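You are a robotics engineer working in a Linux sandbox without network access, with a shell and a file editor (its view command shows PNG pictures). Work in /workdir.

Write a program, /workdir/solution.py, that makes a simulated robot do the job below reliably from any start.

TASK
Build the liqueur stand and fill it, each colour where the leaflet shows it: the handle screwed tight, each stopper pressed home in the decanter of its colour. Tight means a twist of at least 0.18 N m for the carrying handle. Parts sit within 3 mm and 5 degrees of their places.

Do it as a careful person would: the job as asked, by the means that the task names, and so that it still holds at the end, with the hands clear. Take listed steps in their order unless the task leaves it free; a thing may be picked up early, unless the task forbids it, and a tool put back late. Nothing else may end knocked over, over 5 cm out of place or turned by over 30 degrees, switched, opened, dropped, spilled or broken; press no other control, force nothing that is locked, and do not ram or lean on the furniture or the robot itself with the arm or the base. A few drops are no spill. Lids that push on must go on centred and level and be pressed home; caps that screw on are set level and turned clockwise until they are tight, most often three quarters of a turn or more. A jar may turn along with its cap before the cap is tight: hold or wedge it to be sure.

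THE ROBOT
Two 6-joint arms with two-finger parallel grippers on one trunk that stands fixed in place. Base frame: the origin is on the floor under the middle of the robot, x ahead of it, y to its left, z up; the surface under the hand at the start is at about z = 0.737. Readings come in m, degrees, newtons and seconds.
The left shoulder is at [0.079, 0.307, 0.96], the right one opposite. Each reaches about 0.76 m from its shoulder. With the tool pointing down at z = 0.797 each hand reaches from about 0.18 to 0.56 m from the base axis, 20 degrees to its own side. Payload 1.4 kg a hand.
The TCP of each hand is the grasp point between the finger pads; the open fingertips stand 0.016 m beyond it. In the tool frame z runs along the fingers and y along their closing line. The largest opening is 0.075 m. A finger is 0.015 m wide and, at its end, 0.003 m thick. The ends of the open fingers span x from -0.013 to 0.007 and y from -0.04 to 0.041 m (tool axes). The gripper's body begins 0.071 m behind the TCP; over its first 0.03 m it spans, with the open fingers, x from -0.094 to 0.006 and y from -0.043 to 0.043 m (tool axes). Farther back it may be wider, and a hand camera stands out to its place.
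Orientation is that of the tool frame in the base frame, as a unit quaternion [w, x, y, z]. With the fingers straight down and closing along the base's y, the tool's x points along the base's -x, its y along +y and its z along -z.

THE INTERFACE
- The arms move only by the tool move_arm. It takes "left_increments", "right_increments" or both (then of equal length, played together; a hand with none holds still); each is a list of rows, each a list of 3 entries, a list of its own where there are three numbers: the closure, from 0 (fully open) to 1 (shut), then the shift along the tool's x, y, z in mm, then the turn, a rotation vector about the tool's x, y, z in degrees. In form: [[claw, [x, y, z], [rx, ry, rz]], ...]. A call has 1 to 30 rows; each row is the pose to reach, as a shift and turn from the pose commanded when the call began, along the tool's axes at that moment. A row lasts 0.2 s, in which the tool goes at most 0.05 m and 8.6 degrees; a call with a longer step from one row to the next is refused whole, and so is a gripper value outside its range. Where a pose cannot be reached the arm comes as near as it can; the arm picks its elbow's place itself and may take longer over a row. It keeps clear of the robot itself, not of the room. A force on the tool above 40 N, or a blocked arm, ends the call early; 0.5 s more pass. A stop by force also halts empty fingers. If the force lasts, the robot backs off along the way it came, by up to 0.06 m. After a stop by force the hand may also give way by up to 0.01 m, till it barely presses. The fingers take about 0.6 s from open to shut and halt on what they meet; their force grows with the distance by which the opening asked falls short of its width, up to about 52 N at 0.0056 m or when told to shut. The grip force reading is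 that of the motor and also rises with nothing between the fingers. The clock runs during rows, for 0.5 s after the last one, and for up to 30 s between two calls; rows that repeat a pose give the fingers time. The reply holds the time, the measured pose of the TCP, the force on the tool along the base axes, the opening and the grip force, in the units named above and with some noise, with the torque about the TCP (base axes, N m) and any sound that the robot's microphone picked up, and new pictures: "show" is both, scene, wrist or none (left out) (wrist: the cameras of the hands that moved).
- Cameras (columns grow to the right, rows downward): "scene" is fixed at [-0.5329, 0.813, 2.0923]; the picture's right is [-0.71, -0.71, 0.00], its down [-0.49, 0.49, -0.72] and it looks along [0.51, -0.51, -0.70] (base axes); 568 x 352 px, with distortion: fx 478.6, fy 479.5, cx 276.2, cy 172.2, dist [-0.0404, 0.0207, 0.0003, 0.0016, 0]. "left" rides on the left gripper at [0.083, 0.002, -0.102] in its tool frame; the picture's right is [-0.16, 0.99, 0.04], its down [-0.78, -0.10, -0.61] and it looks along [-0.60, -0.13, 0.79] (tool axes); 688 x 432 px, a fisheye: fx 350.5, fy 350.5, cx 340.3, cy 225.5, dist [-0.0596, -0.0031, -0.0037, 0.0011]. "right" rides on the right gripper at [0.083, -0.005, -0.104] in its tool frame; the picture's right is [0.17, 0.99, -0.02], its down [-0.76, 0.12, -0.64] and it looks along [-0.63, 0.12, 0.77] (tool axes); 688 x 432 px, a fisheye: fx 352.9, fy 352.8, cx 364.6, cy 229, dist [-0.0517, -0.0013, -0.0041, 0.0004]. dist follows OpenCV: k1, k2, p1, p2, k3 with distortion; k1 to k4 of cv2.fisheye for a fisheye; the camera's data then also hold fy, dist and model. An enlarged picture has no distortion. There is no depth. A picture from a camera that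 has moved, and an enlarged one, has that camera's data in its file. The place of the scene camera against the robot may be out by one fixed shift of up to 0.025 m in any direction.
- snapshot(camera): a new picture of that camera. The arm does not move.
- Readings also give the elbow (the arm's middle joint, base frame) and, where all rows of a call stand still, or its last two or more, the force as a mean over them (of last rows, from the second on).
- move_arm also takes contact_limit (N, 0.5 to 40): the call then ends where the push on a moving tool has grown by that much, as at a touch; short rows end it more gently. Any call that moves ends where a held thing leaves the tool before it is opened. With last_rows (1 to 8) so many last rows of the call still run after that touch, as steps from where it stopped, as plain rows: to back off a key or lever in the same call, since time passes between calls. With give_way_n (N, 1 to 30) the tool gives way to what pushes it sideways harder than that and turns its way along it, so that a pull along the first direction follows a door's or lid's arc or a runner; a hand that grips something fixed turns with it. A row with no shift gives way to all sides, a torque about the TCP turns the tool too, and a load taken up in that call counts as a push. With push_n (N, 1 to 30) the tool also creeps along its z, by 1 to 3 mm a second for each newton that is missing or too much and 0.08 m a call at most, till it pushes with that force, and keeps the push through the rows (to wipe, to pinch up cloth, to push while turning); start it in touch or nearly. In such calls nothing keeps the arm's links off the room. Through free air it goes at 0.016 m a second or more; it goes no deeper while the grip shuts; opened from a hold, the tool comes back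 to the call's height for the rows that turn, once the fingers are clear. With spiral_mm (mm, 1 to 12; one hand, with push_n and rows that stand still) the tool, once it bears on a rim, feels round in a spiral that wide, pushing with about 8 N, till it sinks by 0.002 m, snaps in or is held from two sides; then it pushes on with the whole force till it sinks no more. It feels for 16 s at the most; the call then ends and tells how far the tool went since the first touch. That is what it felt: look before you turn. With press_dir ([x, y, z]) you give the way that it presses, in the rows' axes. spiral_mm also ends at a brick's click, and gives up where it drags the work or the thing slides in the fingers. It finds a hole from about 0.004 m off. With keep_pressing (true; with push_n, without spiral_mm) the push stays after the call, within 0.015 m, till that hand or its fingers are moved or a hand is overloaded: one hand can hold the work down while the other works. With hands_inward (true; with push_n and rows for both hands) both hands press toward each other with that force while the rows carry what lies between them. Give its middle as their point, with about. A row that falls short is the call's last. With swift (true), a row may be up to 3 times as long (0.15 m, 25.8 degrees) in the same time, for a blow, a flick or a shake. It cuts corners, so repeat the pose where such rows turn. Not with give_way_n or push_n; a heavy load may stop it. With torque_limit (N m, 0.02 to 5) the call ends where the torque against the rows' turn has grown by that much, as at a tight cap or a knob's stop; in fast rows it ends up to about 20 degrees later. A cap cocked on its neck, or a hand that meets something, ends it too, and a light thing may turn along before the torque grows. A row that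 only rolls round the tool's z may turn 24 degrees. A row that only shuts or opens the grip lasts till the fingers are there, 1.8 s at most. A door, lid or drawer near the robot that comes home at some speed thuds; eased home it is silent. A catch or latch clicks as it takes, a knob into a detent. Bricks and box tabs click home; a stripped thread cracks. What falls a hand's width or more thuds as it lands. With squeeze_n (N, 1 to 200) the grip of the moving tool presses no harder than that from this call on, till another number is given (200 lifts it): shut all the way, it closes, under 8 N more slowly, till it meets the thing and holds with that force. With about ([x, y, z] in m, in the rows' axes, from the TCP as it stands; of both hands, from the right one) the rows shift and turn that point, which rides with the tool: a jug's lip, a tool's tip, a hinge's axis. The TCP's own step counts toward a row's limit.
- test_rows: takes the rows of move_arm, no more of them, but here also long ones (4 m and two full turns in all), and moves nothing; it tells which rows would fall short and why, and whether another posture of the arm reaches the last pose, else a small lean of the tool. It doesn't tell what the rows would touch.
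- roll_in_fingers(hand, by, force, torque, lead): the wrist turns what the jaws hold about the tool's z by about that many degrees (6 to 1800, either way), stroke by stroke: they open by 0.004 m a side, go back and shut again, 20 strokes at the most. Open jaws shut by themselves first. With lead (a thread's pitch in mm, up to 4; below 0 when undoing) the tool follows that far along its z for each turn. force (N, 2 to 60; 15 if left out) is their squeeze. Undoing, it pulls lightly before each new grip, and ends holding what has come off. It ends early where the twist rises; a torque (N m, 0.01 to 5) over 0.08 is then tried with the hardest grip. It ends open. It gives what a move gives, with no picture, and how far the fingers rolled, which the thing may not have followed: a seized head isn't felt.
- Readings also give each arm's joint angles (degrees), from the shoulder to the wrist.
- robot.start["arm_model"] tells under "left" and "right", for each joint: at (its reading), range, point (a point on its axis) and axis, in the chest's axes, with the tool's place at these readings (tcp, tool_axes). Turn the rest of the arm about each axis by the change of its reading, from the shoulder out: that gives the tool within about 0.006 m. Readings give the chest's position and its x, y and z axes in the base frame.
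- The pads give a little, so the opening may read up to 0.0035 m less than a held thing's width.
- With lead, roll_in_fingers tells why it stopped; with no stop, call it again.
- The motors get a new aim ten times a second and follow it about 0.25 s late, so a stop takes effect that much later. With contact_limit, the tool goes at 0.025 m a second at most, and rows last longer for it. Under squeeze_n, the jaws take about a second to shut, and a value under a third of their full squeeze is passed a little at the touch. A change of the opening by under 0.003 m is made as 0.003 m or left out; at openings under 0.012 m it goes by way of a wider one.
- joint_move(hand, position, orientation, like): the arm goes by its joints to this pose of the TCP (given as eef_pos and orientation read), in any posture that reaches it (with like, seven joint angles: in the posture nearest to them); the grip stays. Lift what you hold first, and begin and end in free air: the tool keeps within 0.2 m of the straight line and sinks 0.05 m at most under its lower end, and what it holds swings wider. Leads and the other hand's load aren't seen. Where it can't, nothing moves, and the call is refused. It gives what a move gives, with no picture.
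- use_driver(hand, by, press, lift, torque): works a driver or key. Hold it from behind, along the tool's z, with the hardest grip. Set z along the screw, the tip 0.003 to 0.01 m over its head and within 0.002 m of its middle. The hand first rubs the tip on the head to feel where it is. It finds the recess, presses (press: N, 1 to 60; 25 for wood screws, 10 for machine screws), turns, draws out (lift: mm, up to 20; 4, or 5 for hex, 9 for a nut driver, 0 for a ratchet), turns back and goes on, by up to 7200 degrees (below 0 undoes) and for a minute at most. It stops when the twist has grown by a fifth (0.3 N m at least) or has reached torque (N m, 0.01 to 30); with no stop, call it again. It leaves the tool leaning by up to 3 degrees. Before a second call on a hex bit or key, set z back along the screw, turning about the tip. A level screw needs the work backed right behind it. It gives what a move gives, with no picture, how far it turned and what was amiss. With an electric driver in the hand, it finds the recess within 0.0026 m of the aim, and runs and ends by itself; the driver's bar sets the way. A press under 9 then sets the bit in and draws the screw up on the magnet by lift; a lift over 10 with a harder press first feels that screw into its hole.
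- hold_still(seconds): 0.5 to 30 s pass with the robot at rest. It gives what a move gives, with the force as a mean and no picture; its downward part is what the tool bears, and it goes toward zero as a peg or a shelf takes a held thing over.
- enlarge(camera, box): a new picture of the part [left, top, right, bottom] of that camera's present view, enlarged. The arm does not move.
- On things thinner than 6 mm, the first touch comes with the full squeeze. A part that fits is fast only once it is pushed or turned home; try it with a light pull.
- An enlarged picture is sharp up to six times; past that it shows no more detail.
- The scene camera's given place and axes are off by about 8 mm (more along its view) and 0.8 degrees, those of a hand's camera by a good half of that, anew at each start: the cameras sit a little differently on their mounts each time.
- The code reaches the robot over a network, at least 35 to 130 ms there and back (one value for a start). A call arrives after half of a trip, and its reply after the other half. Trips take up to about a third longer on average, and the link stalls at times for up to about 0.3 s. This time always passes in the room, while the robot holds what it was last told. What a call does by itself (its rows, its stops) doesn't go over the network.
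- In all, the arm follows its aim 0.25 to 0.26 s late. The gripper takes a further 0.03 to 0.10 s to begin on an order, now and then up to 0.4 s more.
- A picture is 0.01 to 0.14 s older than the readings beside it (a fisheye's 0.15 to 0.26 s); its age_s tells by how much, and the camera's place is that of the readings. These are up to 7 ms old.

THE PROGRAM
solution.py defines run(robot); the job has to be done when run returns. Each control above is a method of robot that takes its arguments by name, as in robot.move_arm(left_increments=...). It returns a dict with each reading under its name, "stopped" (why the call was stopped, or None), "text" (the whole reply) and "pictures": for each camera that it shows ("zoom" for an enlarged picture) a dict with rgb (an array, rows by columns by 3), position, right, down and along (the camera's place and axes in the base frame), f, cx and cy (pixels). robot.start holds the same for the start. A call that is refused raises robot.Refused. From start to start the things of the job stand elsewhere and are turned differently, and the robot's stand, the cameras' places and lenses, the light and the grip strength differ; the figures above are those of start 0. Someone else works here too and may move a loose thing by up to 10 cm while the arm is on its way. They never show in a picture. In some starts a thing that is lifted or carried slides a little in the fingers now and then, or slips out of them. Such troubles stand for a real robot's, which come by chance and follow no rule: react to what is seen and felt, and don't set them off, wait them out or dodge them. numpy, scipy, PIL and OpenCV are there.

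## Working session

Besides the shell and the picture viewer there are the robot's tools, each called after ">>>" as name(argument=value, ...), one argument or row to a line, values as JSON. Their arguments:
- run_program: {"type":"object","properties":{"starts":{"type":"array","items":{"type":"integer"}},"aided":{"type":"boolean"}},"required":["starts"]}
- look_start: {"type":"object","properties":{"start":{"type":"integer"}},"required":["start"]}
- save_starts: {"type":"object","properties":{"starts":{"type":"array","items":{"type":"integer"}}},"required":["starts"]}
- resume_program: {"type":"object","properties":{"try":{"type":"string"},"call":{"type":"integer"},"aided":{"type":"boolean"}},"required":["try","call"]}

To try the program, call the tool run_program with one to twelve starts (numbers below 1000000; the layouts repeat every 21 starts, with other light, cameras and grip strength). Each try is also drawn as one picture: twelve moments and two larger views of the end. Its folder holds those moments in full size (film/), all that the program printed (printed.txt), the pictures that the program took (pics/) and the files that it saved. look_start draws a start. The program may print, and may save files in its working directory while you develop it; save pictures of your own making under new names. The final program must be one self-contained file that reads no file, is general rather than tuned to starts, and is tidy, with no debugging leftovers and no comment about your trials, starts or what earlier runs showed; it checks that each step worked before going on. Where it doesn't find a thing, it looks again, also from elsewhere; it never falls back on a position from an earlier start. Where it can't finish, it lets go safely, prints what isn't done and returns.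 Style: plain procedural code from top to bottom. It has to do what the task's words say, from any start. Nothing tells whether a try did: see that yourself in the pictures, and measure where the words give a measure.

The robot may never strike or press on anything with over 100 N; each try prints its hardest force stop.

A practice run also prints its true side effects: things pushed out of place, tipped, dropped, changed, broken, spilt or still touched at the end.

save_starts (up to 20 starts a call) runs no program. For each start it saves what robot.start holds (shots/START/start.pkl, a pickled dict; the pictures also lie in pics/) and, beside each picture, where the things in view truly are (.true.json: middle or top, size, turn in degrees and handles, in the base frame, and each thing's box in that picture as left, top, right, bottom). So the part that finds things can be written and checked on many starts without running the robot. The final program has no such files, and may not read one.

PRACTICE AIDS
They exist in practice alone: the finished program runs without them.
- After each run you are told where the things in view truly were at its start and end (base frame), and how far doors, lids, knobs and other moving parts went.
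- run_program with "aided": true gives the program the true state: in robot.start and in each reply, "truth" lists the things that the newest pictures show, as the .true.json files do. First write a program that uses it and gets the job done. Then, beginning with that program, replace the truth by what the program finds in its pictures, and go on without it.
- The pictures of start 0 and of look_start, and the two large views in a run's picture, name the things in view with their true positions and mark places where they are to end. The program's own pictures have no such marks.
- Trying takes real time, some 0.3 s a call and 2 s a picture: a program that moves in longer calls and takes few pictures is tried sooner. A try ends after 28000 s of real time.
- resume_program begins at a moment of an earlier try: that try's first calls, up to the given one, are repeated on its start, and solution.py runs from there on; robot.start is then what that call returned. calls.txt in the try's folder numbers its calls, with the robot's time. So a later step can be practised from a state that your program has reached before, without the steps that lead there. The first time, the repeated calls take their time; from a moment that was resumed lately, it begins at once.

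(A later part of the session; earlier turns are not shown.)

View /workdir/v/a.png

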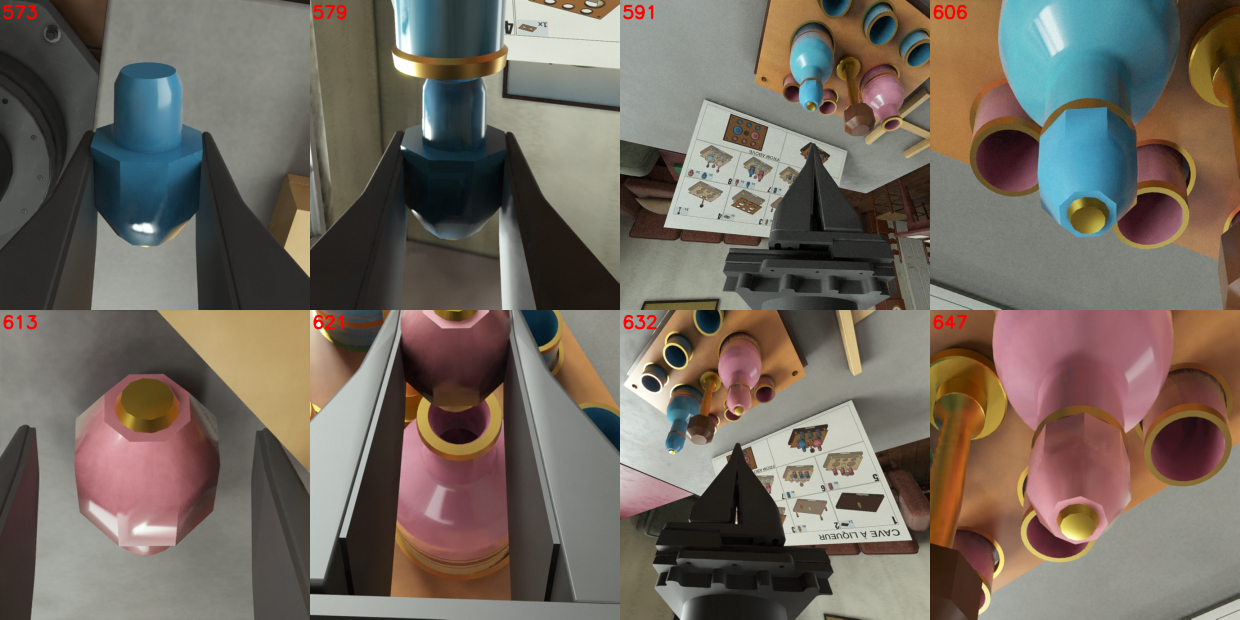

